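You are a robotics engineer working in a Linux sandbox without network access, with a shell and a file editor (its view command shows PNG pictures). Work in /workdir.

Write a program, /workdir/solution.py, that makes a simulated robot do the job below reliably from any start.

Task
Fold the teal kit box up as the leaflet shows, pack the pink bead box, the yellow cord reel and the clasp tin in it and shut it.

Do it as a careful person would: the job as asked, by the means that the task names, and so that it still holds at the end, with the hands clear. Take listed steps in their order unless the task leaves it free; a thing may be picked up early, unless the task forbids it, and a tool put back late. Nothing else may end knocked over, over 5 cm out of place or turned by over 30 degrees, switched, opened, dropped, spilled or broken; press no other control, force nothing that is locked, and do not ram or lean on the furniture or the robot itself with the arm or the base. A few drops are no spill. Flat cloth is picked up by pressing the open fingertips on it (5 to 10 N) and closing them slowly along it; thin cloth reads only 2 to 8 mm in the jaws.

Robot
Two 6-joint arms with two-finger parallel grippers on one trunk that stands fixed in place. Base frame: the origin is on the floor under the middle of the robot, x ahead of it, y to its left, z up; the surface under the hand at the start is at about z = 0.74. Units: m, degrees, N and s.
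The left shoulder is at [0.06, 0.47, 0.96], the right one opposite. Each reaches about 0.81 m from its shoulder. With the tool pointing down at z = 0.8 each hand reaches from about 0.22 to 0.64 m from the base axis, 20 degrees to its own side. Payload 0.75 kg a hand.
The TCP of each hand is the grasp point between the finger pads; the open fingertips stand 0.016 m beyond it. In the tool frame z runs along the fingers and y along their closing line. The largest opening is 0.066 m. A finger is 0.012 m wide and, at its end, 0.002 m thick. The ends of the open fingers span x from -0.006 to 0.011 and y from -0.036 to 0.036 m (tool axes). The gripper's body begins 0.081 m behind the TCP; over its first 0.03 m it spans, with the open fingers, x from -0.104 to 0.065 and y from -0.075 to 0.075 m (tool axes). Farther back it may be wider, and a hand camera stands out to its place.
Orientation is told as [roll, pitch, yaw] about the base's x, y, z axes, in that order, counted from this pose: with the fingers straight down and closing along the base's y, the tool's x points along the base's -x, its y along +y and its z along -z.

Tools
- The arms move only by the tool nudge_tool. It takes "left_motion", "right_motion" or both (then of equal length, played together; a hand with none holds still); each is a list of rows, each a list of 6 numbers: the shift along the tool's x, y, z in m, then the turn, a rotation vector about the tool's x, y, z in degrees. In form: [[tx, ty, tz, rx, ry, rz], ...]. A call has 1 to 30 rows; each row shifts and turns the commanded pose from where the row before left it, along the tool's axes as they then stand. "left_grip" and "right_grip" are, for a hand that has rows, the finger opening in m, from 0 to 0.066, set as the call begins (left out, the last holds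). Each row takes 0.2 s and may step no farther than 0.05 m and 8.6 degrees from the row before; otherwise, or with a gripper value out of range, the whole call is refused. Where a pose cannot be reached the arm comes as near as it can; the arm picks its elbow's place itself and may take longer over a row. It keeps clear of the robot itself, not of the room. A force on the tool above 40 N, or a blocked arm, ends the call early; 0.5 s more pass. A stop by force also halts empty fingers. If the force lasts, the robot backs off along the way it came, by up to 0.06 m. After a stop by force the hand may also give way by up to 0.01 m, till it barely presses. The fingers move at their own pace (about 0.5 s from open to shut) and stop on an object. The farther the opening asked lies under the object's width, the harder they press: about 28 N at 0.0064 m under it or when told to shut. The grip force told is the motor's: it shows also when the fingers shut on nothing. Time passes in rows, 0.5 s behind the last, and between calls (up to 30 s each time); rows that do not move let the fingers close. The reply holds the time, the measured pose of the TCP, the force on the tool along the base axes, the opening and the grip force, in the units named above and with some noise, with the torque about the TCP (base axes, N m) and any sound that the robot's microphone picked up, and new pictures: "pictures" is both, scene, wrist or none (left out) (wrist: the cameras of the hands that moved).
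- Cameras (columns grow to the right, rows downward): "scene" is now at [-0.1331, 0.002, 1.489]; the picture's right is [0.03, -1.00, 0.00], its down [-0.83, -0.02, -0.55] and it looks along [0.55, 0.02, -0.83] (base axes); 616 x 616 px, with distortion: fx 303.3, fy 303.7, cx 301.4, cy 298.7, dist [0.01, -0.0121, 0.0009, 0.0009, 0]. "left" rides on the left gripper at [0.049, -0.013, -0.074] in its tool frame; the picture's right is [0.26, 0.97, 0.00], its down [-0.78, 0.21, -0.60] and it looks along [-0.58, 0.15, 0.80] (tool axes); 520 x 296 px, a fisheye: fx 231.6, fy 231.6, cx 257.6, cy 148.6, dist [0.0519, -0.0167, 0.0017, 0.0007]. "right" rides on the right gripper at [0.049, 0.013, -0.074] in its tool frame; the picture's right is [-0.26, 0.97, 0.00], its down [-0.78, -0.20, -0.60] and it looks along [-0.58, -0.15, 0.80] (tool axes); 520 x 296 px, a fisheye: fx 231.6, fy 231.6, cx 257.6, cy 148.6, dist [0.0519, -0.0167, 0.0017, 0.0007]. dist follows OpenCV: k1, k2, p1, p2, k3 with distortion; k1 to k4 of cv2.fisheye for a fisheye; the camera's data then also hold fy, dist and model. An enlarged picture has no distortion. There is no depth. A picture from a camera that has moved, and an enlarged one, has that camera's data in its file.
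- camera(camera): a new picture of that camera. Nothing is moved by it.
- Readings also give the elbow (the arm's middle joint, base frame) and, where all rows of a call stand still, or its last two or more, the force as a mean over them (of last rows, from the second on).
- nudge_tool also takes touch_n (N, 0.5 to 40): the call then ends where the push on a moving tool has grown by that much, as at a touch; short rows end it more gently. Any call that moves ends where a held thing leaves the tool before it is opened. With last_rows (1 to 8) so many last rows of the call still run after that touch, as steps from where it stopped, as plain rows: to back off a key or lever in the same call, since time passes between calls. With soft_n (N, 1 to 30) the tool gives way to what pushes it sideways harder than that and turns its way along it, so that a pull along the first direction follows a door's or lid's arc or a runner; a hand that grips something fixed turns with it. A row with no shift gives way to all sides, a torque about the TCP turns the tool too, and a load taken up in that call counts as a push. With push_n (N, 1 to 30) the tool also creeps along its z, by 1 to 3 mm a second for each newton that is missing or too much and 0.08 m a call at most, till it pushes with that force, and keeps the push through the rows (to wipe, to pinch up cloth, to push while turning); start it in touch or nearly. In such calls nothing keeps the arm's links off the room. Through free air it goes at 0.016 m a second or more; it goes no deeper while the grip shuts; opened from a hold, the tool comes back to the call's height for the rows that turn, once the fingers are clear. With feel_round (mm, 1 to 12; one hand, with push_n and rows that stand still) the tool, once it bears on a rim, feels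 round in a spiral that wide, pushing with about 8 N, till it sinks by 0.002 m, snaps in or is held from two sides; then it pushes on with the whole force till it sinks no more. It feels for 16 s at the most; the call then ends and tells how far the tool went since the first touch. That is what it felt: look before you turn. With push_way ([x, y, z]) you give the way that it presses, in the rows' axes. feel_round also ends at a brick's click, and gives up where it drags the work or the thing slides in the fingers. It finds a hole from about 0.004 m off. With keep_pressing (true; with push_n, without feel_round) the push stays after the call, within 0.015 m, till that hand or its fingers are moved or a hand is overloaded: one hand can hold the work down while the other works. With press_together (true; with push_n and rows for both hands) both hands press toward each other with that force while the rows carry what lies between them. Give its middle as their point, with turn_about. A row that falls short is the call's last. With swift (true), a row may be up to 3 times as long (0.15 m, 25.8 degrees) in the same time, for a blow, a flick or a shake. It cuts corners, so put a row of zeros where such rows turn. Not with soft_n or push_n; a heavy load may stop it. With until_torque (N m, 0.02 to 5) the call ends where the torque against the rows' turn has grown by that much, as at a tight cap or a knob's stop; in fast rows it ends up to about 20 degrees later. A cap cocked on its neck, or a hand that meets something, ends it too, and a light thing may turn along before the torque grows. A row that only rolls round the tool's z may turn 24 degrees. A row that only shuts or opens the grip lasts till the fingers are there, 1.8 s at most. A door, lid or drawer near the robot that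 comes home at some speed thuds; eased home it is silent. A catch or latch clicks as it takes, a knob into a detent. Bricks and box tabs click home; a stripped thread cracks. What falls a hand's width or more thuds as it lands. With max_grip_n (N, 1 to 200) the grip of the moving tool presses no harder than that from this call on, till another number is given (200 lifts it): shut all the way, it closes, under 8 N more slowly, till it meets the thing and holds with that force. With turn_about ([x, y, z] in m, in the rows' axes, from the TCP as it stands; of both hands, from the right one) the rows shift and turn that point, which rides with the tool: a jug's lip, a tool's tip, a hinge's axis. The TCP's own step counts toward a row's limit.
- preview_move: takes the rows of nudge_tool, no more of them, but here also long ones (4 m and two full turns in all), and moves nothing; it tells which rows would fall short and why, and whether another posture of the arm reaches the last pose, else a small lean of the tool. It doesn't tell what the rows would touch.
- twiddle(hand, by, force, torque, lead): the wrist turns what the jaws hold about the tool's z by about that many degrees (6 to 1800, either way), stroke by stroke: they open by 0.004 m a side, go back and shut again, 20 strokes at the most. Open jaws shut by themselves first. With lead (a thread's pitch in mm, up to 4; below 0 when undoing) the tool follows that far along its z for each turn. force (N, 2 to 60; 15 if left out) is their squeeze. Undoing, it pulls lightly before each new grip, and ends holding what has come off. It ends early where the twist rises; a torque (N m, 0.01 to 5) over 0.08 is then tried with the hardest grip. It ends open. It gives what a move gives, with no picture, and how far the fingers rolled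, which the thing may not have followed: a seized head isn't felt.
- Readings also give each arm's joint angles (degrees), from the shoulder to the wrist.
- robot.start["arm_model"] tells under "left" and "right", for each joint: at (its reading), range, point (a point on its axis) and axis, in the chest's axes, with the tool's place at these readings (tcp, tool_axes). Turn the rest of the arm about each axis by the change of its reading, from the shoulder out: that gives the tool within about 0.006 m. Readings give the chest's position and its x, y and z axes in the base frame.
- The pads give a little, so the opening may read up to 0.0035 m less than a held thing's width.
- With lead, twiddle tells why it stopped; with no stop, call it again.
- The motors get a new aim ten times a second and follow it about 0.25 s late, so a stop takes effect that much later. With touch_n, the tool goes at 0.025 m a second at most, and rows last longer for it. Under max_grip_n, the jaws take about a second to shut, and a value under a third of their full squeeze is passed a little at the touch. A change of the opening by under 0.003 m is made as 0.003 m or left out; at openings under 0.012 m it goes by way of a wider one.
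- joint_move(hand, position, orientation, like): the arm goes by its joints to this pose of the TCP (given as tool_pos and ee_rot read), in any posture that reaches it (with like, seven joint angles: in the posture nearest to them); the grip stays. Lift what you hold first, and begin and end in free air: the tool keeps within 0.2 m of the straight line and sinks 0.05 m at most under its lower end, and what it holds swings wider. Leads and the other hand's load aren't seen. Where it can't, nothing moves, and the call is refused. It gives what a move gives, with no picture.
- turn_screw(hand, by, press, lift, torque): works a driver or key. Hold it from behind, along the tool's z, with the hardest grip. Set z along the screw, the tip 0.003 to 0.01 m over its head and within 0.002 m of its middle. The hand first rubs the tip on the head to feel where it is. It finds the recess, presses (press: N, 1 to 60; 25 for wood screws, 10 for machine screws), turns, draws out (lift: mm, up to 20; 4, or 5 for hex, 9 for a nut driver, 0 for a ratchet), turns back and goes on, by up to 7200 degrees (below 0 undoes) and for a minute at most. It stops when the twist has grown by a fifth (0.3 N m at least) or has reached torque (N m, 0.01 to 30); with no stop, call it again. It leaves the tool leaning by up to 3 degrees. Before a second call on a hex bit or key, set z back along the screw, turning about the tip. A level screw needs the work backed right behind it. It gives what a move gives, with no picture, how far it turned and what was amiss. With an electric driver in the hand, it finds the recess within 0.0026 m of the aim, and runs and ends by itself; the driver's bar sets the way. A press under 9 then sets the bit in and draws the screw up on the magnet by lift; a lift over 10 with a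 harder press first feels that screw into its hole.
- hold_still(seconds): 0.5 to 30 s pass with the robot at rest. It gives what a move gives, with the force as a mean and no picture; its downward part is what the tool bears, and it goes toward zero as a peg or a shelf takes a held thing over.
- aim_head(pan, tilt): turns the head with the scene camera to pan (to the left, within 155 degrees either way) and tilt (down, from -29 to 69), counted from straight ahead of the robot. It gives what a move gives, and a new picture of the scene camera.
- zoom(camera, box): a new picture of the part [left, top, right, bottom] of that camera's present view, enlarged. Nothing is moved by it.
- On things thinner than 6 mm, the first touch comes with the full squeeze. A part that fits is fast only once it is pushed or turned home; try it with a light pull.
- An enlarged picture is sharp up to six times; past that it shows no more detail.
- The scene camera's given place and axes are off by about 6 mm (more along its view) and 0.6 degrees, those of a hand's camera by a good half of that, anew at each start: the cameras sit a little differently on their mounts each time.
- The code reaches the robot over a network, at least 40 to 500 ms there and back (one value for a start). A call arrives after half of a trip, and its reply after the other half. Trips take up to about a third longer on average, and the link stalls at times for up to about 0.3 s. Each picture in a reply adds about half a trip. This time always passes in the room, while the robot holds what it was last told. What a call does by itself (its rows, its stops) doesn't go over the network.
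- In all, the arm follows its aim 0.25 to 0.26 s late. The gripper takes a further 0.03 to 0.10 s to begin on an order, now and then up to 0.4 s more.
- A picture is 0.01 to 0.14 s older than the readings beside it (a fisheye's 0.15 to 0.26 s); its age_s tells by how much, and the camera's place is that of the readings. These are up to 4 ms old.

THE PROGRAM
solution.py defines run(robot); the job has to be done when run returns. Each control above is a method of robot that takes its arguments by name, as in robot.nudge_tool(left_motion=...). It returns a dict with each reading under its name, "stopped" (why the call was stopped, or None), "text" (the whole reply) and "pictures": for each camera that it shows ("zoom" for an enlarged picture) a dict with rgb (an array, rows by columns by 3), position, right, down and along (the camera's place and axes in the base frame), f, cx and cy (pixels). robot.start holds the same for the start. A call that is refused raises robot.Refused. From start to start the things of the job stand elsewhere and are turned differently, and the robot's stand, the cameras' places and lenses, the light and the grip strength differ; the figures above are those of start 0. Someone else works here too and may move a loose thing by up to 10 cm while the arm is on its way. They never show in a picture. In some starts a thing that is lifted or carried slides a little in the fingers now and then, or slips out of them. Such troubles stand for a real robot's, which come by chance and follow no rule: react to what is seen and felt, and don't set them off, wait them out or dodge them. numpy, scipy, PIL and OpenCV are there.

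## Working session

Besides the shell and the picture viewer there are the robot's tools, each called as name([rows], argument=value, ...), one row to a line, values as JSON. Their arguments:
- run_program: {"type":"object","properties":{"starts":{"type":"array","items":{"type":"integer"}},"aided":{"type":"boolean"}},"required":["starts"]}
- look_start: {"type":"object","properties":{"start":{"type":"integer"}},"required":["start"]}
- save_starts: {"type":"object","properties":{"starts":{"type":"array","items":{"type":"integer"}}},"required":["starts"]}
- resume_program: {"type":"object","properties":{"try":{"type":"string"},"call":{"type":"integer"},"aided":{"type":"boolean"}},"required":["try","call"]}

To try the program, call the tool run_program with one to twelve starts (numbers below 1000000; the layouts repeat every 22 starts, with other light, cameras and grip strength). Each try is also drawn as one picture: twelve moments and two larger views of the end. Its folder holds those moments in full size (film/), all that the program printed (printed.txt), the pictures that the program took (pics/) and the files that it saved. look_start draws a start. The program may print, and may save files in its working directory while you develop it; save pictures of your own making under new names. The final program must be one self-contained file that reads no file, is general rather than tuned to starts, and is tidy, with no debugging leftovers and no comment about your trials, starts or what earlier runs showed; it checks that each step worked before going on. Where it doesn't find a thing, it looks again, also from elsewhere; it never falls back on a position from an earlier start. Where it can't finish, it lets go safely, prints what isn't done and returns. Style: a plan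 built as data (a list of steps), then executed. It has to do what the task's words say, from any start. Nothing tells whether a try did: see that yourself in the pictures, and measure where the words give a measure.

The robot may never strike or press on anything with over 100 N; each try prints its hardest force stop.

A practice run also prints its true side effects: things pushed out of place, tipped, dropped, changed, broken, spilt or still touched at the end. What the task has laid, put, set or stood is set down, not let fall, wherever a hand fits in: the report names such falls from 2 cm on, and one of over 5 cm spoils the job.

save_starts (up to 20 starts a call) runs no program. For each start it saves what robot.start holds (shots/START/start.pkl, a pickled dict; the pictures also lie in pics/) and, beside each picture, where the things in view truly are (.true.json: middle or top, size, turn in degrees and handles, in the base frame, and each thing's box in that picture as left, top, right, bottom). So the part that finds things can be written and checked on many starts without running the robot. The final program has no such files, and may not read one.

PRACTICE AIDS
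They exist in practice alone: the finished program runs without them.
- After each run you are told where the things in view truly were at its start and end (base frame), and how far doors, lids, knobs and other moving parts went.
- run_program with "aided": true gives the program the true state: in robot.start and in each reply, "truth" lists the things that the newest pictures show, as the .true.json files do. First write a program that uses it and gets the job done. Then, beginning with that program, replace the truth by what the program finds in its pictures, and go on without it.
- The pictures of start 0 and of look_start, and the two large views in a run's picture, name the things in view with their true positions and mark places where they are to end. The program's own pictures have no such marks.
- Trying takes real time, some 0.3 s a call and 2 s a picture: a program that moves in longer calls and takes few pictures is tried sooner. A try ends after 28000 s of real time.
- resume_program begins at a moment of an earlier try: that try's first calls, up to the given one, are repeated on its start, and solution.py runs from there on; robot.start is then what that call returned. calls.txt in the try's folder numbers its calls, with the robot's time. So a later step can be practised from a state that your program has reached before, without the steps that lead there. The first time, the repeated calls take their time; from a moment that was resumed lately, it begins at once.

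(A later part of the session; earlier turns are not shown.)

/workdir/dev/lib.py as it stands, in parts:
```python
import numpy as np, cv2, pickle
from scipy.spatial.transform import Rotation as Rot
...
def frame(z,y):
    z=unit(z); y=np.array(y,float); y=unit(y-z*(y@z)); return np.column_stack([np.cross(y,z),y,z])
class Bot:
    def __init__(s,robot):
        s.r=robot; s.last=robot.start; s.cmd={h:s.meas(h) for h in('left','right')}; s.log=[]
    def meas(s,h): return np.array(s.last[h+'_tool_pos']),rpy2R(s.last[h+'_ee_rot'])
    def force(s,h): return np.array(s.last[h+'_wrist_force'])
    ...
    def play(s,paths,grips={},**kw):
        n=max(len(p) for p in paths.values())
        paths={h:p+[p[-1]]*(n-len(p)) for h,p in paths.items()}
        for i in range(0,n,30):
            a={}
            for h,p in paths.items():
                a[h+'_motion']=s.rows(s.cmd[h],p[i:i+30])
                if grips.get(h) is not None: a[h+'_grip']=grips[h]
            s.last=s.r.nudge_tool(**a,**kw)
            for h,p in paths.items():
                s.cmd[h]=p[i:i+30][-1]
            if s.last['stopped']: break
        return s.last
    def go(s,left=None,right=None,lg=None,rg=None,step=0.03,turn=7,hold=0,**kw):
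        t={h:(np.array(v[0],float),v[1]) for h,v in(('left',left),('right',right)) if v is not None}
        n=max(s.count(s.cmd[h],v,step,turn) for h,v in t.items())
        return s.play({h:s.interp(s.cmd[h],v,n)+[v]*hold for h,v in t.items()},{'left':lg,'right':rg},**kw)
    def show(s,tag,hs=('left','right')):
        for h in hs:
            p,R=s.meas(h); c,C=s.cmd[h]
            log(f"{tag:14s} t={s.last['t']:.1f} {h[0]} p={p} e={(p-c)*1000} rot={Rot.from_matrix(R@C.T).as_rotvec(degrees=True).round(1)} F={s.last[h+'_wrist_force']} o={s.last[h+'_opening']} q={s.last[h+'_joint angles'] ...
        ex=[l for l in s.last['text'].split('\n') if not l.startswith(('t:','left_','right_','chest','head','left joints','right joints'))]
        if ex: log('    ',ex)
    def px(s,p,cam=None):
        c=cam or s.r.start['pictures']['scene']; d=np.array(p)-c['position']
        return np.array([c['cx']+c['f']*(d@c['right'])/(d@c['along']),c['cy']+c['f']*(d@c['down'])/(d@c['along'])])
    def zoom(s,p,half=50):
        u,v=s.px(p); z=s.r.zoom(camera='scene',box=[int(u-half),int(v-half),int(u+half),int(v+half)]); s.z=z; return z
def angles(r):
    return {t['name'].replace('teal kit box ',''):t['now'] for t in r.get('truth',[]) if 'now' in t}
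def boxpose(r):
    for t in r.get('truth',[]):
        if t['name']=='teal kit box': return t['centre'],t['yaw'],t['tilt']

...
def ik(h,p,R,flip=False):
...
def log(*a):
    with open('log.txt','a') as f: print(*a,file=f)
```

View /workdir/tmp/a.png

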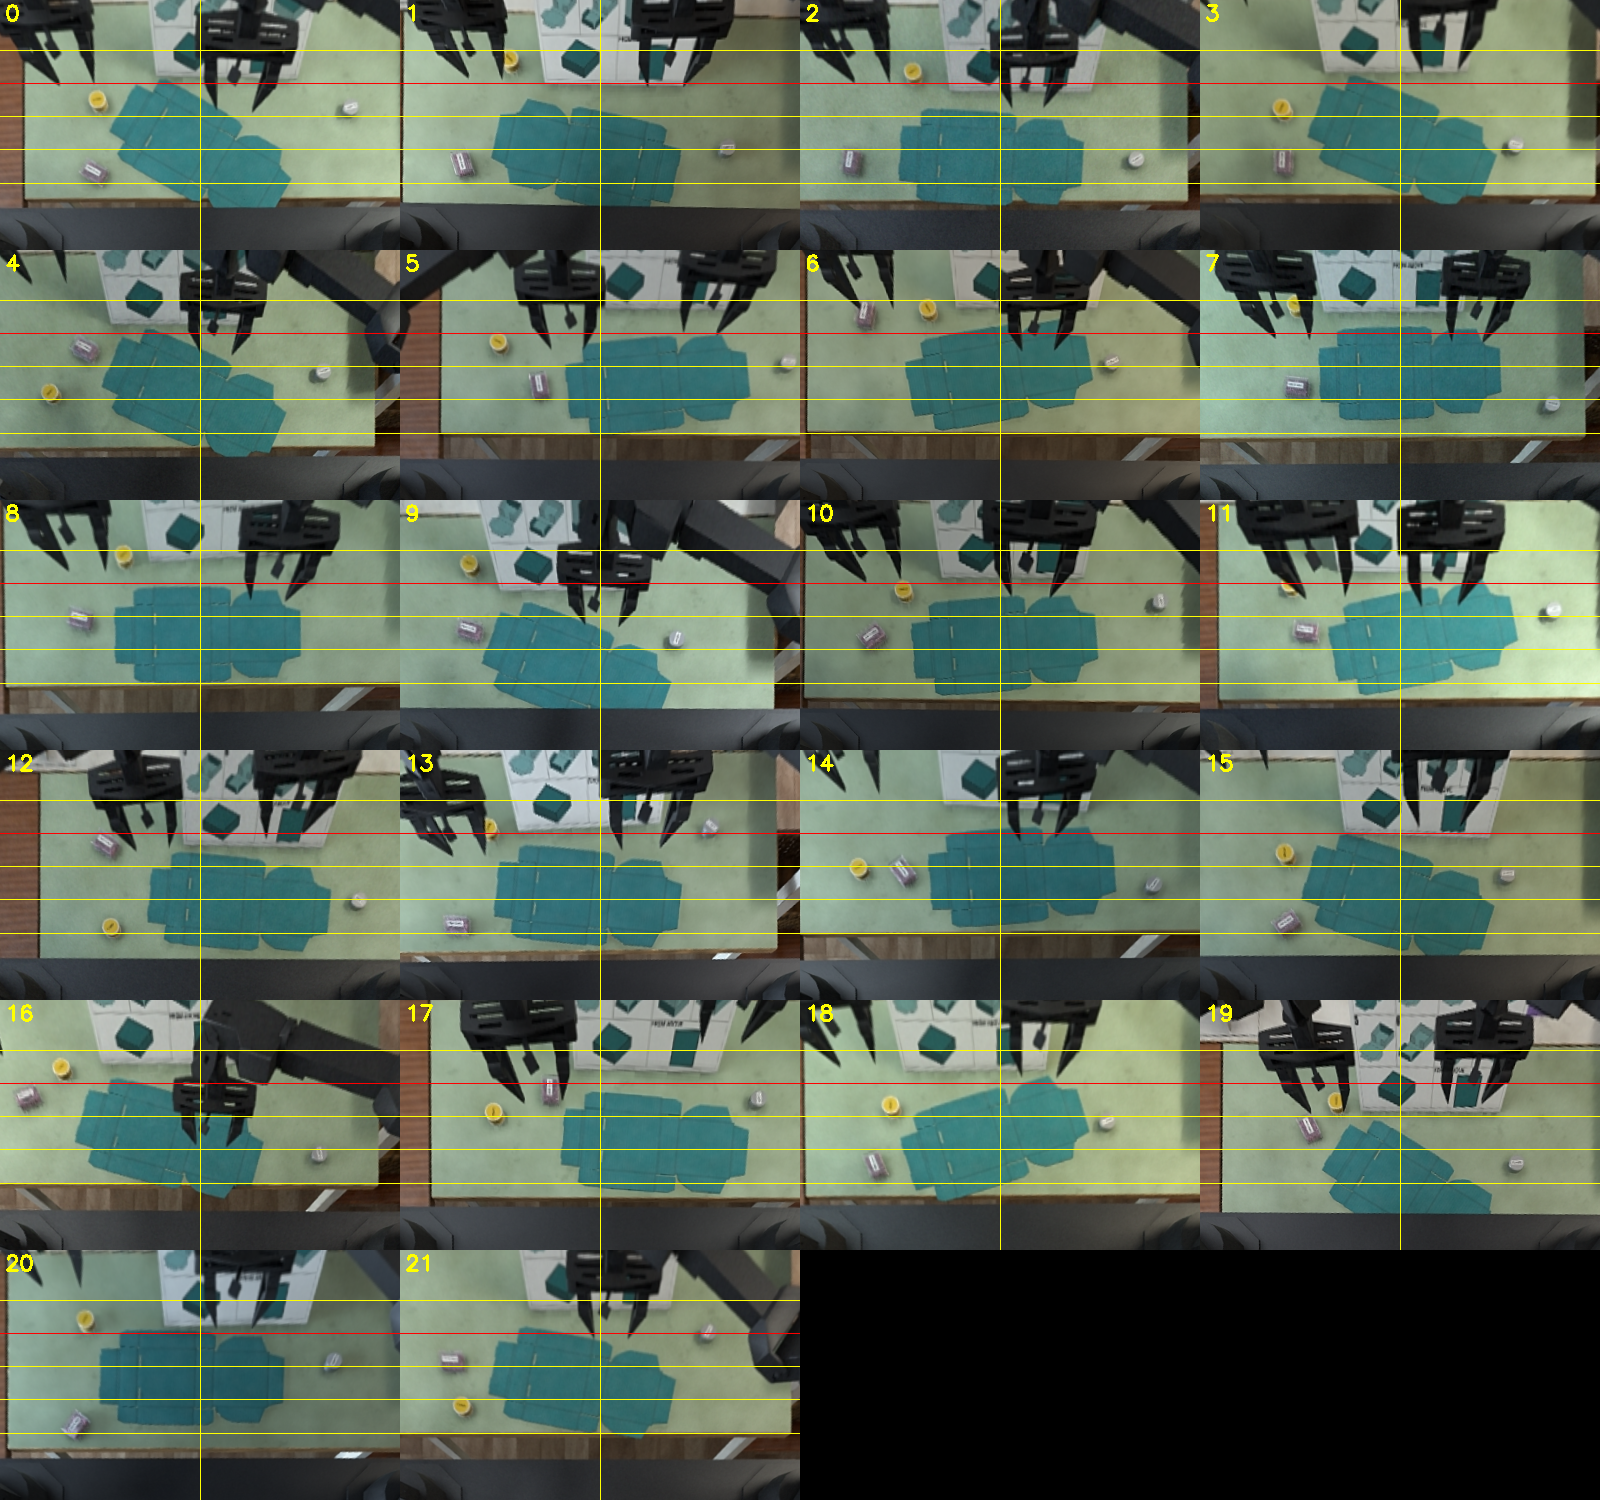

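```bash
cd /workdir; cat > solution.py <<'E'
import sys; sys.path.insert(0,'/workdir/dev')
from lib import *
def tip(P,R,off): return (np.array(P)-R@np.array(off),R)
def run(robot):
    b=Bot(robot)
    C=np.array([0.446,0.062,0.74])
    RL=frame([0,-np.sin(.6),-np.cos(.6)],[1,0,0]); 
    RL=frame(RL[:,2],[0,1,0])
    RR=frame([np.sin(.3),0.2,-np.cos(.3)],[1,0,0])
    log(ik('left',C+[.03,.05,.02],RL),ik('right',[.33,0.02,.76],RR))
    TC=[0,0,0.016]; TO=[0,-0.033,0.016]
    hp=C+[0.03,0.05,0]
    b.go(left=tip(hp+[0,0,.1],RL,TC),right=tip([0.29,-0.05,.9],RR,TO),lg=0); b.show('a')
    b.go(left=tip(hp+[0,0,.025],RL,TC),hold=2); b.show('a',['left'])
    for z in (0.015,0.01,0.006,0.002,-0.002,-0.006,-0.01,-0.014):
        b.go(left=tip(hp+[0,0,z],RL,TC),hold=2); b.show('L%.3f'%z,['left'])
    st=np.array([0.292,0.02,0.74])
    b.go(right=tip(st+[0,0,.03],RR,TO),hold=2); b.show('a',['right'])
    for z in (0.015,0.01,0.006,0.002,-0.002,-0.006):
        b.go(right=tip(st+[0,0,z],RR,TO),hold=2); b.show('R%.3f'%z,['right'])
    b.zoom(st+[0.05,0,0.02],50)
    for x in (0.005,0.01,0.015,0.02,0.025):
        b.go(right=tip(st+[x,0,-0.003],RR,TO),hold=2); b.show('X%.3f'%x,['right'])
    r=b.zoom(st+[0.05,0,0.02],50); log(angles(r),boxpose(r))
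    for z in (0.005,0.01,0.015,0.02):
        b.go(right=tip(st+[0.025+z*.2,0,z],RR,TO),hold=2); b.show('Z%.3f'%z,['right'])
    r=b.go(right=b.cmd['right'],pictures='wrist')
    r=b.zoom(st+[0.05,0,0.02],50); log(angles(r),boxpose(r))
E
cat > dev/m.py <<'E'
#!/usr/bin/env python3
# montage of the newest run: m.py [pattern] [cols] [scale] [first] [count]
import sys,glob,cv2,numpy as np,os
d=os.environ.get('RUN') or sorted(glob.glob('/workdir/runs/*'))[-1]
if not os.path.isdir(d): d=glob.glob('/workdir/runs/%s*'%d)[0]
pat=sys.argv[1] if len(sys.argv)>1 else 'zoom'
cols=int(sys.argv[2]) if len(sys.argv)>2 else 3
sc=float(sys.argv[3]) if len(sys.argv)>3 else 0.7
f=sorted(sum([glob.glob(d+'/pics/*%s*.png'%p) for p in pat.split(',')],[]))
if len(sys.argv)>4: f=f[int(sys.argv[4]):]
if len(sys.argv)>5: f=f[:int(sys.argv[5])]
ims=[]
for p in f:
    im=cv2.imread(p); im=cv2.resize(im,None,fx=sc,fy=sc,interpolation=cv2.INTER_AREA); cv2.putText(im,os.path.basename(p)[:-4],(4,16),0,.5,(0,255,255),1); ims.append(im)
H=max(i.shape[0] for i in ims);W=max(i.shape[1] for i in ims)
ims=[np.pad(i,((0,H-i.shape[0]),(0,W-i.shape[1]),(0,0))) for i in ims]
while len(ims)%cols: ims.append(ims[0]*0)
cv2.imwrite('/workdir/tmp/a.png',np.vstack([np.hstack(ims[i:i+cols]) for i in range(0,len(ims),cols)])); print(d,len(f))
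E
chmod +x dev/m.py; cat > dev/l <<'E'
#!/bin/bash
cat $(ls -d /workdir/runs/${1}* | tail -1)/log.txt
E
chmod +x dev/l
```

```text
(no output)
```

run_program(starts=[8], aided=true)

```text
start 8: the program ran to its end; ended at 47 s after 30 calls; force stops 0; side effects: kb box is still touched; picture: runs/005_start8/film.png
truly, at the start (base frame, m): teal kit box middle [0.446, 0.062, 0.741], turned 180.0 degrees; pink bead box middle [0.488, 0.357, 0.75], turned -105.0 degrees; teal kit box inside top [0.446, 0.06, 0.743], turned 180.0 degrees; yellow cord reel middle [0.666, 0.228, 0.75], turned 134.0 degrees; clasp tin middle [0.611, -0.292, 0.749], turned 34.0 degrees; teal kit box right lid wing middle [0.344, -0.163, 0.741], turned to 0.0 degrees (shut 90.0, open 0.0); teal kit box right back ear middle [0.333, -0.051, 0.741], turned to 0.0 degrees (shut 90.0, open 0.0); teal kit box lid middle [0.446, -0.16, 0.741], turned to 0.0 degrees (shut 90.0, open 0.0); teal kit box back wall middle [0.446, -0.052, 0.741], turned to -0.0 degrees (shut 90.0, open 0.0); teal kit box right front ear middle [0.333, 0.174, 0.741], turned to -0.0 degrees (shut 90.0, open 0.0); teal kit box wall top middle [0.446, 0.205, 0.741], turned to -0.0 degrees (shut 90.0, open 0.0); teal kit box inner wall middle [0.446, 0.234, 0.741], turned to -0.0 degrees (shut 90.0, open 0.0); teal kit box front wall middle [0.446, 0.175, 0.741], turned to -0.0 degrees (shut 90.0, open 0.0); teal kit box lid flap middle [0.446, -0.263, 0.741], turned to 0.0 degrees (shut 90.0, open 0.0); teal kit box right side middle [0.333, 0.062, 0.741], turned to -0.0 degrees (shut 90.0, open 0.0); teal kit box left lid wing middle [0.549, -0.163, 0.741], turned to 0.0 degrees (shut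 90.0, open 0.0)
truly, at the end (base frame, m): teal kit box middle [0.453, 0.056, 0.741], turned -180.0 degrees; pink bead box middle [0.488, 0.357, 0.75], turned -105.0 degrees; teal kit box inside top [0.453, 0.054, 0.743], turned -180.0 degrees; yellow cord reel middle [0.666, 0.228, 0.75], turned 134.0 degrees; clasp tin middle [0.611, -0.292, 0.749], turned 34.0 degrees; teal kit box right side middle [0.34, 0.056, 0.741], turned to 0.0 degrees (shut 90.0, open 0.0); teal kit box front wall middle [0.453, 0.169, 0.741], turned to 0.0 degrees (shut 90.0, open 0.0); teal kit box right back ear middle [0.34, -0.057, 0.742], turned to 0.1 degrees (shut 90.0, open 0.0); teal kit box wall top middle [0.453, 0.199, 0.742], turned to -0.0 degrees (shut 90.0, open 0.0); teal kit box left front ear middle [0.566, 0.169, 0.742], turned to 0.0 degrees (shut 90.0, open 0.0); teal kit box left side middle [0.566, 0.056, 0.741], turned to 0.0 degrees (shut 90.0, open 0.0); teal kit box inner wall middle [0.453, 0.229, 0.742], turned to -0.0 degrees (shut 90.0, open 0.0); teal kit box back wall middle [0.453, -0.057, 0.741], turned to 0.0 degrees (shut 90.0, open 0.0); teal kit box right front ear middle [0.34, 0.168, 0.741], turned to 0.0 degrees (shut 90.0, open 0.0); teal kit box right lid wing middle [0.35, -0.169, 0.742], turned to 0.0 degrees (shut 90.0, open 0.0); teal kit box left back ear middle [0.566, -0.056, 0.742], turned to 0.0 degrees (shut 90.0, open 0.0)
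truly, parts that move: teal kit box right lid wing turns from 90 (shut) to 0 (open) degrees: 0 at the start, 0 to 0 on the way, 0 at the end; teal kit box right back ear turns from 90 (shut) to 0 (open) degrees: 0 at the start, 0 to 0.1 on the way, 0.1 at the end; teal kit box lid turns from 90 (shut) to 0 (open) degrees: 0 at the start, 0 to 0 on the way, 0 at the end; teal kit box back wall turns from 90 (shut) to 0 (open) degrees: -0 at the start, -0 to -0 on the way, 0 at the end; teal kit box right front ear turns from 90 (shut) to 0 (open) degrees: -0 at the start, -0 to -0 on the way, 0 at the end; teal kit box wall top turns from 90 (shut) to 0 (open) degrees: -0 at the start, -0 to -0 on the way, -0 at the end; teal kit box inner wall turns from 90 (shut) to 0 (open) degrees: -0 at the start, -0 to -0 on the way, -0 at the end; teal kit box front wall turns from 90 (shut) to 0 (open) degrees: -0 at the start, -0 to -0 on the way, 0 at the end
```

```bash
cd /workdir; dev/l | sed 's/ o=.*\]//' | cut -c1-260; dev/m.py zoom,right 3 0.7 1
```

```text
[30.5029 46.2739 85.2648 48.6788 40.3746 -5.3908] [ 64.8079  45.8553  80.6645 -17.301   36.9437 168.9273]
a              t=3.6 l p=[0.4729 0.1221 0.8572] e=[-3.1     1.0657  3.9946] rot=[ 0.3  0.1 -0.3] F=[-3.9, 1.5, 1.1] 
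a              t=3.6 r p=[ 0.3184 -0.0544  0.9323] e=[1.4524 0.6974 7.9516] rot=[ 0.7 -0.3  0.1] F=[0.2, 0.7, 0.7] 
a              t=5.5 l p=[0.4775 0.1191 0.7854] e=[ 1.5    -1.9343  7.1946] rot=[-0.3 -0.4 -0.1] F=[0.1, -0.7, 1.4] 
L0.015         t=7.0 l p=[0.4764 0.1195 0.7738] e=[ 0.4    -1.5343  5.5946] rot=[-0.2 -0.1 -0.1] F=[-0.8, 1.3, 1.2] 
L0.010         t=8.6 l p=[0.4767 0.1195 0.77  ] e=[ 0.7    -1.5343  6.7946] rot=[-0.3 -0.3 -0.1] F=[-0.2, 0.3, 0.8] 
L0.006         t=10.1 l p=[0.4758 0.1202 0.7646] e=[-0.2    -0.8343  5.3946] rot=[-0.1  0.  -0.1] F=[-1.7, 0.5, 1.2] 
L0.002         t=11.6 l p=[0.4752 0.1203 0.7598] e=[-0.8    -0.7343  4.5946] rot=[-0.1  0.1 -0.1] F=[-2.8, 1.1, 0.7] 
L-0.002        t=13.2 l p=[0.4763 0.1196 0.7583] e=[ 0.3    -1.4343  7.0946] rot=[-0.3  0.   0. ] F=[-4.0, 2.7, 4.7] 
L-0.006        t=14.7 l p=[0.4771 0.1187 0.7581] e=[ 1.1    -2.3343 10.8946] rot=[-0.7 -0.3 -0. ] F=[-5.6, 3.2, 9.3] 
L-0.010        t=16.2 l p=[0.4785 0.1175 0.758 ] e=[ 2.5    -3.5343 14.7946] rot=[-1.  -0.5 -0. ] F=[-5.4, 4.8, 12.0] 
L-0.014        t=17.8 l p=[0.4797 0.1165 0.758 ] e=[ 3.7    -4.5343 18.7946] rot=[-1.3 -0.7 -0. ] F=[-7.2, 5.8, 16.0] 
a              t=20.1 r p=[0.3193 0.012  0.7973] e=[ 0.3524 -2.9026  2.9516] rot=[-0.2 -0.2  0.1] F=[-1.8, -3.8, 1.1] 
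R0.015         t=21.6 r p=[0.3199 0.0134 0.7829] e=[ 0.9524 -1.5026  3.5516] rot=[-0.1 -0.2  0.2] F=[-1.1, -2.9, 0.8] 
R0.010         t=23.2 r p=[0.3198 0.0135 0.7785] e=[ 0.8524 -1.4026  4.1516] rot=[-0.1 -0.2  0.2] F=[-2.5, -3.5, 0.4] 
R0.006         t=24.7 r p=[0.3202 0.0145 0.7755] e=[ 1.2524 -0.4026  5.1516] rot=[ 0.1 -0.2  0.1] F=[-0.5, -1.8, 0.9] 
R0.002         t=26.2 r p=[0.3198 0.014  0.7712] e=[ 0.8524 -0.9026  4.8516] rot=[-0.  -0.2  0.2] F=[-2.0, -2.1, 0.7] 
R-0.002        t=27.8 r p=[0.3202 0.0144 0.7675] e=[ 1.2524 -0.5026  5.1516] rot=[ 0.1 -0.2  0.2] F=[-1.2, -2.1, 1.6] 
R-0.006        t=29.3 r p=[0.3201 0.0144 0.7623] e=[ 1.1524 -0.5026  3.9516] rot=[-0.  -0.2  0.3] F=[-0.6, -1.7, 0.9] 
X0.005         t=31.5 r p=[0.323  0.0145 0.764 ] e=[-0.9476 -0.4026  2.6516] rot=[-0.  -0.2  0.4] F=[-1.6, -4.0, 1.2] 
X0.010         t=33.0 r p=[0.3285 0.0153 0.7658] e=[-0.4476  0.3974  4.4516] rot=[ 0.2 -0.2  0.3] F=[-2.0, -3.8, 1.0] 
X0.015         t=34.6 r p=[0.333  0.0153 0.7653] e=[-0.9476  0.3974  3.9516] rot=[ 0.2 -0.2  0.3] F=[-2.8, -4.2, 0.7] 
X0.020         t=36.1 r p=[0.3379 0.0151 0.7654] e=[-1.0476  0.1974  4.0516] rot=[ 0.1 -0.2  0.3] F=[-2.8, -3.5, 0.5] 
X0.025         t=37.6 r p=[0.3385 0.017  0.7646] e=[-5.4476  2.0974  3.2516] rot=[-0.   0.   0.7] F=[-5.0, -3.8, 0.4] 
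{'right side': 0.0, 'front wall': 0.0, 'right back ear': 0.1, 'wall top': -0.0, 'left front ear': 0.0, 'left side': 0.0, 'inner wall': -0.0, 'back wall': 0.0, 'right front ear': 0.0, 'right lid wing': 0.0, 'left back ear': 0.0} ([0.452, 0.056, 0.741], 180.0, 0
Z0.005         t=39.8 r p=[0.3389 0.0145 0.764 ] e=[-6.0476 -0.4026 -5.3484] rot=[-0.6  0.3  0.8] F=[-3.3, -1.9, 0.4] 
Z0.010         t=41.4 r p=[0.3395 0.0129 0.7644] e=[-6.4476 -2.0026 -9.9484] rot=[-1.1  0.5  0.7] F=[-2.7, -1.6, -0.3] 
Z0.015         t=42.9 r p=[0.3397 0.0112 0.7642] e=[ -7.2476  -3.7026 -15.1484] rot=[-1.6  0.8  0.7] F=[-3.0, -1.1, -1.5] 
Z0.020         t=44.4 r p=[0.3401 0.0102 0.7653] e=[ -7.8476  -4.7026 -19.0484] rot=[-1.9  0.9  0.6] F=[-2.8, 0.2, -2.3] 
{'right side': 0.0, 'front wall': 0.0, 'right back ear': 0.1, 'wall top': -0.0, 'left front ear': 0.0, 'left side': 0.0, 'inner wall': -0.0, 'back wall': 0.0, 'right front ear': 0.0, 'right lid wing': 0.0, 'left back ear': 0.0} ([0.453, 0.056, 0.741], -180.0, 
/workdir/runs/005_start8 4
```

View /workdir/tmp/a.png

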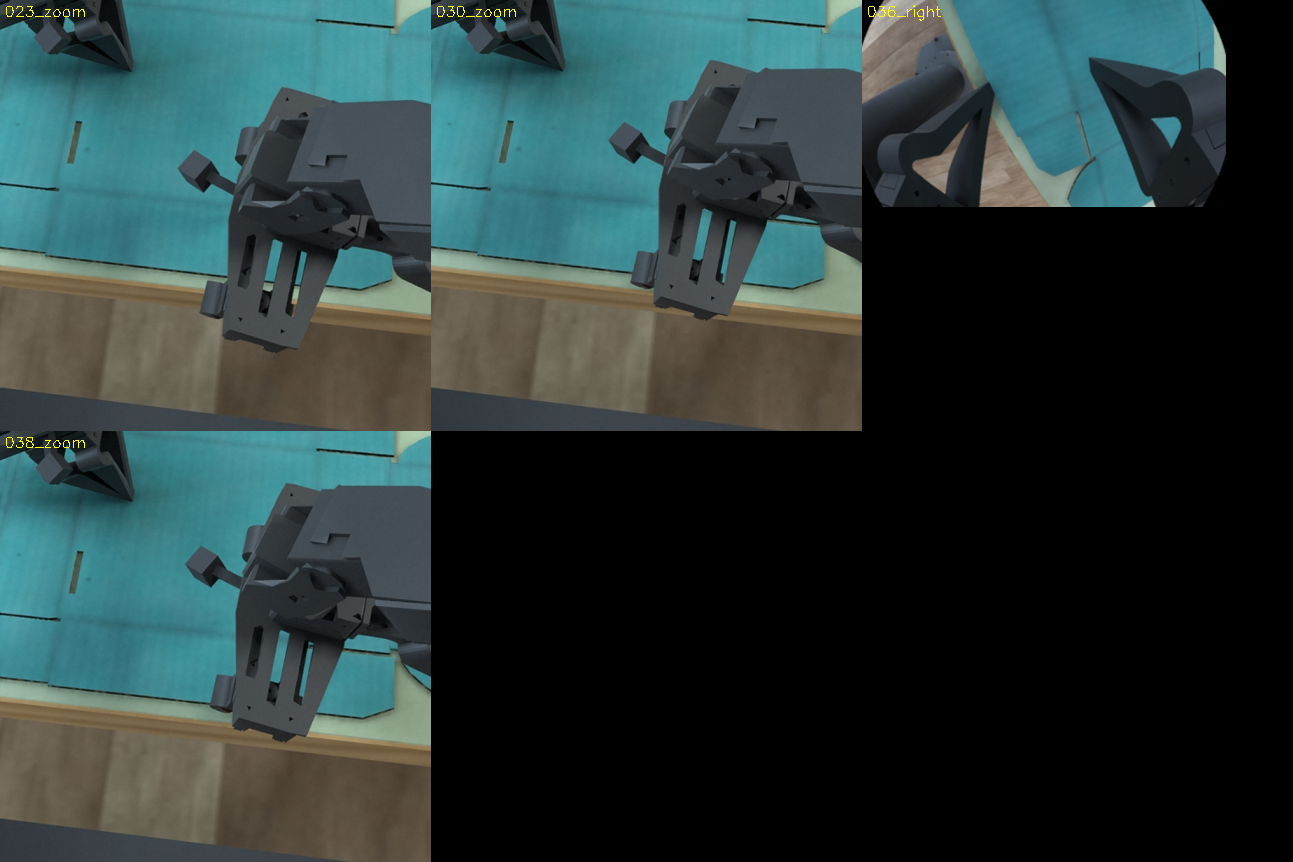

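```bash
cd /workdir; python3 - <<'E'
s=open('dev/lib.py').read()
s=s.replace("s.log=[]\n","""s.log=[]; s.t0=time.time()
        if robot.start['t']>0:
            for f in sorted(glob.glob('/workdir/runs/*/hist.pkl'))[::-1]:
                H=pickle.load(open(f,'rb')); m=[i for i,e in enumerate(H) if e['r']['t']<=robot.start['t']+1e-6]
                if m and np.allclose(H[m[-1]]['r']['right_tool_pos'],robot.start['right_tool_pos'],atol=2e-3) and np.allclose(H[m[-1]]['r']['left_tool_pos'],robot.start['left_tool_pos'],atol=2e-3):
                    s.log=H[:m[-1]+1]; s.cmd=dict(s.log[-1]['cmd']); log('resumed from',f,len(s.log)); break
            else: log('NO RESUME STATE')
    def rec(s):
        s.log.append({'cmd':dict(s.cmd),'r':{k:v for k,v in s.last.items() if k!='pictures'}}); pickle.dump(s.log,open('hist.pkl','wb'))
""").replace("import numpy as np, cv2, pickle","import numpy as np, cv2, pickle, glob, time")
s=s.replace("            if s.last['stopped']: break","            s.rec()\n            if s.last['stopped']: break")
s=s.replace("p={p} e={(p-c)*1000}","p={p} e={((p-c)*1000).round(1)}").replace(" o={s.last[h+'_opening']} q={s.last[h+'_joint angles']}","")
s=s.replace("c=cam or s.r.start['pictures']['scene'];","c=cam or s.cam;")
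s=s.replace("s.t0=time.time()","s.t0=time.time(); s.cam=robot.start['pictures'].get('scene') or robot.camera(camera='scene')['pictures']['scene']")
s=s.replace("return {t['name'].replace('teal kit box ',''):t['now'] for t in r.get('truth',[]) if 'now' in t}","return ' '.join(''.join(w[0] for w in t['name'].split()[3:])+'=%g'%t['now'] for t in sorted(r.get('truth',[]),key=lambda t:t['name']) if 'now' in t and abs(t['now'])>0.3)")
open('dev/lib.py','w').write(s)
E
cat > solution.py <<'E'
import sys; sys.path.insert(0,'/workdir/dev')
from lib import *
def tip(P,R,off): return (np.array(P)-R@np.array(off),R)
def run(robot):
    b=Bot(robot)
    C=np.array([0.446,0.062,0.74])
    RL=frame([0,-np.sin(.6),-np.cos(.6)],[0,1,0])
    RR=frame([np.sin(.3),0.2,-np.cos(.3)],[1,0,0])
    TC=[0,0,0.016]; TO=[0,-0.033,0.016]
    hp=C+[0.03,0.05,0]
    b.go(left=tip(hp+[0,0,.1],RL,TC),right=tip([0.29,-0.05,.9],RR,TO),lg=0)
    b.go(left=tip(hp+[0,0,.025],RL,TC),hold=2)
    for z in (0.006,-0.002,-0.01,-0.014):
        b.go(left=tip(hp+[0,0,z],RL,TC),hold=2)
    st=np.array([0.292,0.02,0.74])
    b.go(right=tip(st+[0,0,.03],RR,TO),hold=2)
    b.go(right=tip(st+[0,0,-0.003],RR,TO),hold=2)
    b.go(right=tip(st+[0.025,0,-0.003],RR,TO),hold=2); b.show('X',['right'])
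    for x,z in ((.026,.01),(.028,.02),(.03,.025),(.031,.03),(.032,.035),(.034,.04),(.038,.045),(.045,.05),(.055,.055),(.07,.055),(.08,.05),(.09,.045),(.1,.04),(.11,.035),(.1,.04),(.09,.045),(.08,.05),(.07,.05),(.06,.05),(.05,.05),(.03,.05),(.0,.05)):
        r=b.go(right=tip(st+[x,0,z],RR,TO),hold=2,pictures='wrist'); b.show('Z%.3f %.3f'%(x,z),['right']); log('     ',angles(r),boxpose(r))
    log(time.time()-b.t0)
E
```

```text
(no output)
```

run_program(starts=[8], aided=true)

```text
start 8: the program ran to its end; ended at 56 s after 31 calls; force stops 0; side effects: kb box is still touched; picture: runs/006_start8/film.png
truly, at the start (base frame, m): teal kit box middle [0.446, 0.062, 0.741], turned 180.0 degrees; pink bead box middle [0.488, 0.357, 0.75], turned -105.0 degrees; teal kit box inside top [0.446, 0.06, 0.743], turned 180.0 degrees; yellow cord reel middle [0.666, 0.228, 0.75], turned 134.0 degrees; clasp tin middle [0.611, -0.292, 0.749], turned 34.0 degrees; teal kit box right lid wing middle [0.344, -0.163, 0.741], turned to 0.0 degrees (shut 90.0, open 0.0); teal kit box right back ear middle [0.333, -0.051, 0.741], turned to 0.0 degrees (shut 90.0, open 0.0); teal kit box lid middle [0.446, -0.16, 0.741], turned to 0.0 degrees (shut 90.0, open 0.0); teal kit box back wall middle [0.446, -0.052, 0.741], turned to -0.0 degrees (shut 90.0, open 0.0); teal kit box right front ear middle [0.333, 0.174, 0.741], turned to -0.0 degrees (shut 90.0, open 0.0); teal kit box wall top middle [0.446, 0.205, 0.741], turned to -0.0 degrees (shut 90.0, open 0.0); teal kit box inner wall middle [0.446, 0.234, 0.741], turned to -0.0 degrees (shut 90.0, open 0.0); teal kit box front wall middle [0.446, 0.175, 0.741], turned to -0.0 degrees (shut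 90.0, open 0.0); teal kit box lid flap middle [0.446, -0.263, 0.741], turned to 0.0 degrees (shut 90.0, open 0.0); teal kit box right side middle [0.333, 0.062, 0.741], turned to -0.0 degrees (shut 90.0, open 0.0); teal kit box left lid wing middle [0.549, -0.163, 0.741], turned to 0.0 degrees (shut 90.0, open 0.0)
truly, at the end (base frame, m): teal kit box middle [0.453, 0.056, 0.741], turned -180.0 degrees; pink bead box middle [0.488, 0.357, 0.75], turned -105.0 degrees; teal kit box inside top [0.453, 0.054, 0.743], turned -180.0 degrees; yellow cord reel middle [0.666, 0.228, 0.75], turned 134.0 degrees; clasp tin middle [0.611, -0.292, 0.749], turned 34.0 degrees; teal kit box front wall middle [0.453, 0.169, 0.742], turned to 0.0 degrees (shut 90.0, open 0.0); teal kit box right side middle [0.34, 0.055, 0.742], turned to 0.2 degrees (shut 90.0, open 0.0); teal kit box right back ear middle [0.341, -0.057, 0.742], turned to 0.1 degrees (shut 90.0, open 0.0); teal kit box wall top middle [0.452, 0.199, 0.742], turned to -0.0 degrees (shut 90.0, open 0.0); teal kit box left front ear middle [0.566, 0.169, 0.742], turned to 0.0 degrees (shut 90.0, open 0.0); teal kit box left side middle [0.566, 0.057, 0.742], turned to 0.0 degrees (shut 90.0, open 0.0); teal kit box inner wall middle [0.452, 0.229, 0.742], turned to -0.0 degrees (shut 90.0, open 0.0); teal kit box right front ear middle [0.34, 0.168, 0.742], turned to 0.0 degrees (shut 90.0, open 0.0); teal kit box back wall middle [0.454, -0.057, 0.741], turned to 0.0 degrees (shut 90.0, open 0.0); teal kit box right lid wing middle [0.352, -0.169, 0.742], turned to 0.0 degrees (shut 90.0, open 0.0); teal kit box left back ear middle [0.567, -0.056, 0.742], turned to 0.0 degrees (shut 90.0, open 0.0)
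truly, parts that move: teal kit box right lid wing turns from 90 (shut) to 0 (open) degrees: 0 at the start, 0 to 0 on the way, 0 at the end; teal kit box right back ear turns from 90 (shut) to 0 (open) degrees: 0 at the start, 0 to 0.1 on the way, 0.1 at the end; teal kit box lid turns from 90 (shut) to 0 (open) degrees: 0 at the start, 0 to 0 on the way, -0 at the end; teal kit box back wall turns from 90 (shut) to 0 (open) degrees: -0 at the start, -0 to -0 on the way, 0 at the end; teal kit box right front ear turns from 90 (shut) to 0 (open) degrees: -0 at the start, -0 to -0 on the way, 0 at the end; teal kit box wall top turns from 90 (shut) to 0 (open) degrees: -0 at the start, -0 to -0 on the way, -0 at the end; teal kit box inner wall turns from 90 (shut) to 0 (open) degrees: -0 at the start, -0 to -0 on the way, -0 at the end; teal kit box front wall turns from 90 (shut) to 0 (open) degrees: -0 at the start, -0 to -0 on the way, 0 at the end
```

```bash
cd /workdir; dev/l | cut -c1-160; dev/m.py right 4 0.7 3 16
```

```text
X              t=17.3 r p=[0.3385 0.0165 0.7643] e=[-5.4  1.6  3. ] rot=[-0.  -0.2  0.3] F=[-4.8, -5.0, 0.9] 
Z0.026 0.010   t=18.9 r p=[0.3393 0.0123 0.7645] e=[-5.6 -2.6 -9.8] rot=[-1.2  0.3  0.3] F=[-2.2, -1.7, -1.4] 
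       ([0.452, 0.057, 0.741], -180.0, 0)
Z0.028 0.020   t=20.6 r p=[0.3401 0.0099 0.7652] e=[ -6.8  -5.  -19.1] rot=[-2.   0.7  0.2] F=[-2.6, 0.0, -2.4] 
       ([0.452, 0.057, 0.741], -180.0, 0)
Z0.030 0.025   t=22.4 r p=[0.3445 0.0084 0.7695] e=[ -4.4  -6.5 -19.8] rot=[-2.   0.7  0. ] F=[-0.8, -1.5, -1.6] 
       ([0.453, 0.057, 0.741], -180.0, 0)
Z0.031 0.030   t=24.1 r p=[0.3456 0.0089 0.7753] e=[ -4.3  -6.  -19. ] rot=[-2.   0.6  0. ] F=[-0.1, -0.9, -2.4] 
       ([0.453, 0.057, 0.741], -180.0, 0)
Z0.032 0.035   t=25.9 r p=[0.3465 0.009  0.7804] e=[ -4.4  -5.9 -18.9] rot=[-1.9  0.6  0. ] F=[-1.4, -0.3, -1.8] 
       ([0.453, 0.057, 0.741], -180.0, 0)
Z0.034 0.040   t=27.6 r p=[0.3484 0.0089 0.7847] e=[ -4.5  -6.  -19.6] rot=[-2.1  0.7  0. ] F=[-1.0, -0.8, -2.2] 
       ([0.453, 0.056, 0.741], -180.0, 0)
Z0.038 0.045   t=29.4 r p=[0.3516 0.0094 0.7896] e=[ -5.3  -5.5 -19.7] rot=[-2.   0.7 -0.1] F=[-0.6, -0.7, -2.3] 
       ([0.453, 0.056, 0.741], -180.0, 0)
Z0.045 0.050   t=31.1 r p=[0.3598 0.0091 0.7957] e=[ -4.1  -5.8 -18.6] rot=[-1.9  0.7 -0.1] F=[-1.0, -0.2, -1.7] 
       ([0.453, 0.056, 0.741], -180.0, 0)
Z0.055 0.055   t=32.9 r p=[0.3697 0.0111 0.8051] e=[ -4.2  -3.8 -14.2] rot=[-1.5  0.5  0. ] F=[-1.2, -2.5, -2.0] 
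       ([0.453, 0.056, 0.741], -180.0, 0)
Z0.070 0.055   t=34.6 r p=[0.3866 0.0142 0.8199] e=[-2.3 -0.7  0.6] rot=[-0.2 -0.2 -0. ] F=[-3.2, -3.9, -0.6] 
       ([0.453, 0.056, 0.741], -180.0, 0)
Z0.080 0.050   t=36.4 r p=[0.3978 0.0152 0.8179] e=[-1.1  0.3  3.6] rot=[-0.  -0.3  0. ] F=[-3.7, -4.4, 0.5] 
       ([0.453, 0.056, 0.741], -180.0, 0)
Z0.090 0.045   t=38.1 r p=[0.4071 0.0156 0.8132] e=[-1.8  0.7  3.9] rot=[ 0.1 -0.3  0. ] F=[-3.7, -4.6, 0.1] 
       ([0.453, 0.056, 0.741], -180.0, 0)
Z0.100 0.040   t=39.9 r p=[0.4175 0.0154 0.8082] e=[-1.4  0.5  3.9] rot=[ 0.1 -0.2 -0.1] F=[-3.2, -4.3, 0.7] 
       ([0.453, 0.056, 0.741], -180.0, 0)
Z0.110 0.035   t=41.6 r p=[0.4273 0.0152 0.8026] e=[-1.6  0.3  3.3] rot=[-0.  -0.2 -0.1] F=[-3.7, -5.3, 0.8] 
       ([0.453, 0.056, 0.741], -180.0, 0)
Z0.100 0.040   t=43.4 r p=[0.4199 0.0126 0.7956] e=[ 1.  -2.3 -8.7] rot=[-0.8  0.4 -0.2] F=[2.2, 4.4, -1.4] 
       ([0.453, 0.056, 0.741], -180.0, 0)
Z0.090 0.045   t=45.1 r p=[0.4088 0.0112 0.792 ] e=[ -0.1  -3.7 -17.3] rot=[-1.5  0.8 -0.1] F=[3.6, 4.2, -1.5] 
       ([0.453, 0.056, 0.741], -180.0, 0)
Z0.080 0.050   t=46.9 r p=[0.3992 0.0114 0.7978] e=[  0.3  -3.5 -16.5] rot=[-1.5  0.7 -0.3] F=[4.4, 5.2, -2.4] 
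       ([0.453, 0.056, 0.741], -180.0, 0)
Z0.070 0.050   t=48.7 r p=[0.3887 0.011  0.7979] e=[ -0.2  -3.9 -16.4] rot=[-1.5  0.7 -0.3] F=[2.9, 5.4, -1.0] 
       ([0.453, 0.056, 0.741], -180.0, 0)
Z0.060 0.050   t=50.4 r p=[0.3795 0.0113 0.7988] e=[  0.6  -3.6 -15.5] rot=[-1.5  0.6 -0.3] F=[2.2, 4.4, -2.2] 
       ([0.453, 0.056, 0.741], -180.0, 0)
Z0.050 0.050   t=52.2 r p=[0.3689 0.0111 0.7991] e=[ -0.   -3.8 -15.2] rot=[-1.5  0.5 -0.2] F=[3.2, 5.3, -1.5] 
       ([0.453, 0.056, 0.741], -180.0, 0)
Z0.030 0.050   t=53.9 r p=[0.3493 0.0112 0.7993] e=[  0.4  -3.7 -15. ] rot=[-1.5  0.4 -0.2] F=[2.8, 5.7, -1.6] 
       ([0.453, 0.056, 0.741], -180.0, 0)
Z0.000 0.050   t=55.6 r p=[0.3196 0.0107 0.8009] e=[  0.7  -4.2 -13.4] rot=[-1.6  0.3 -0.2] F=[1.9, 4.9, -1.4] 
       ([0.453, 0.056, 0.741], -180.0, 0)
41.798659801483154
/workdir/runs/006_start8 16
```

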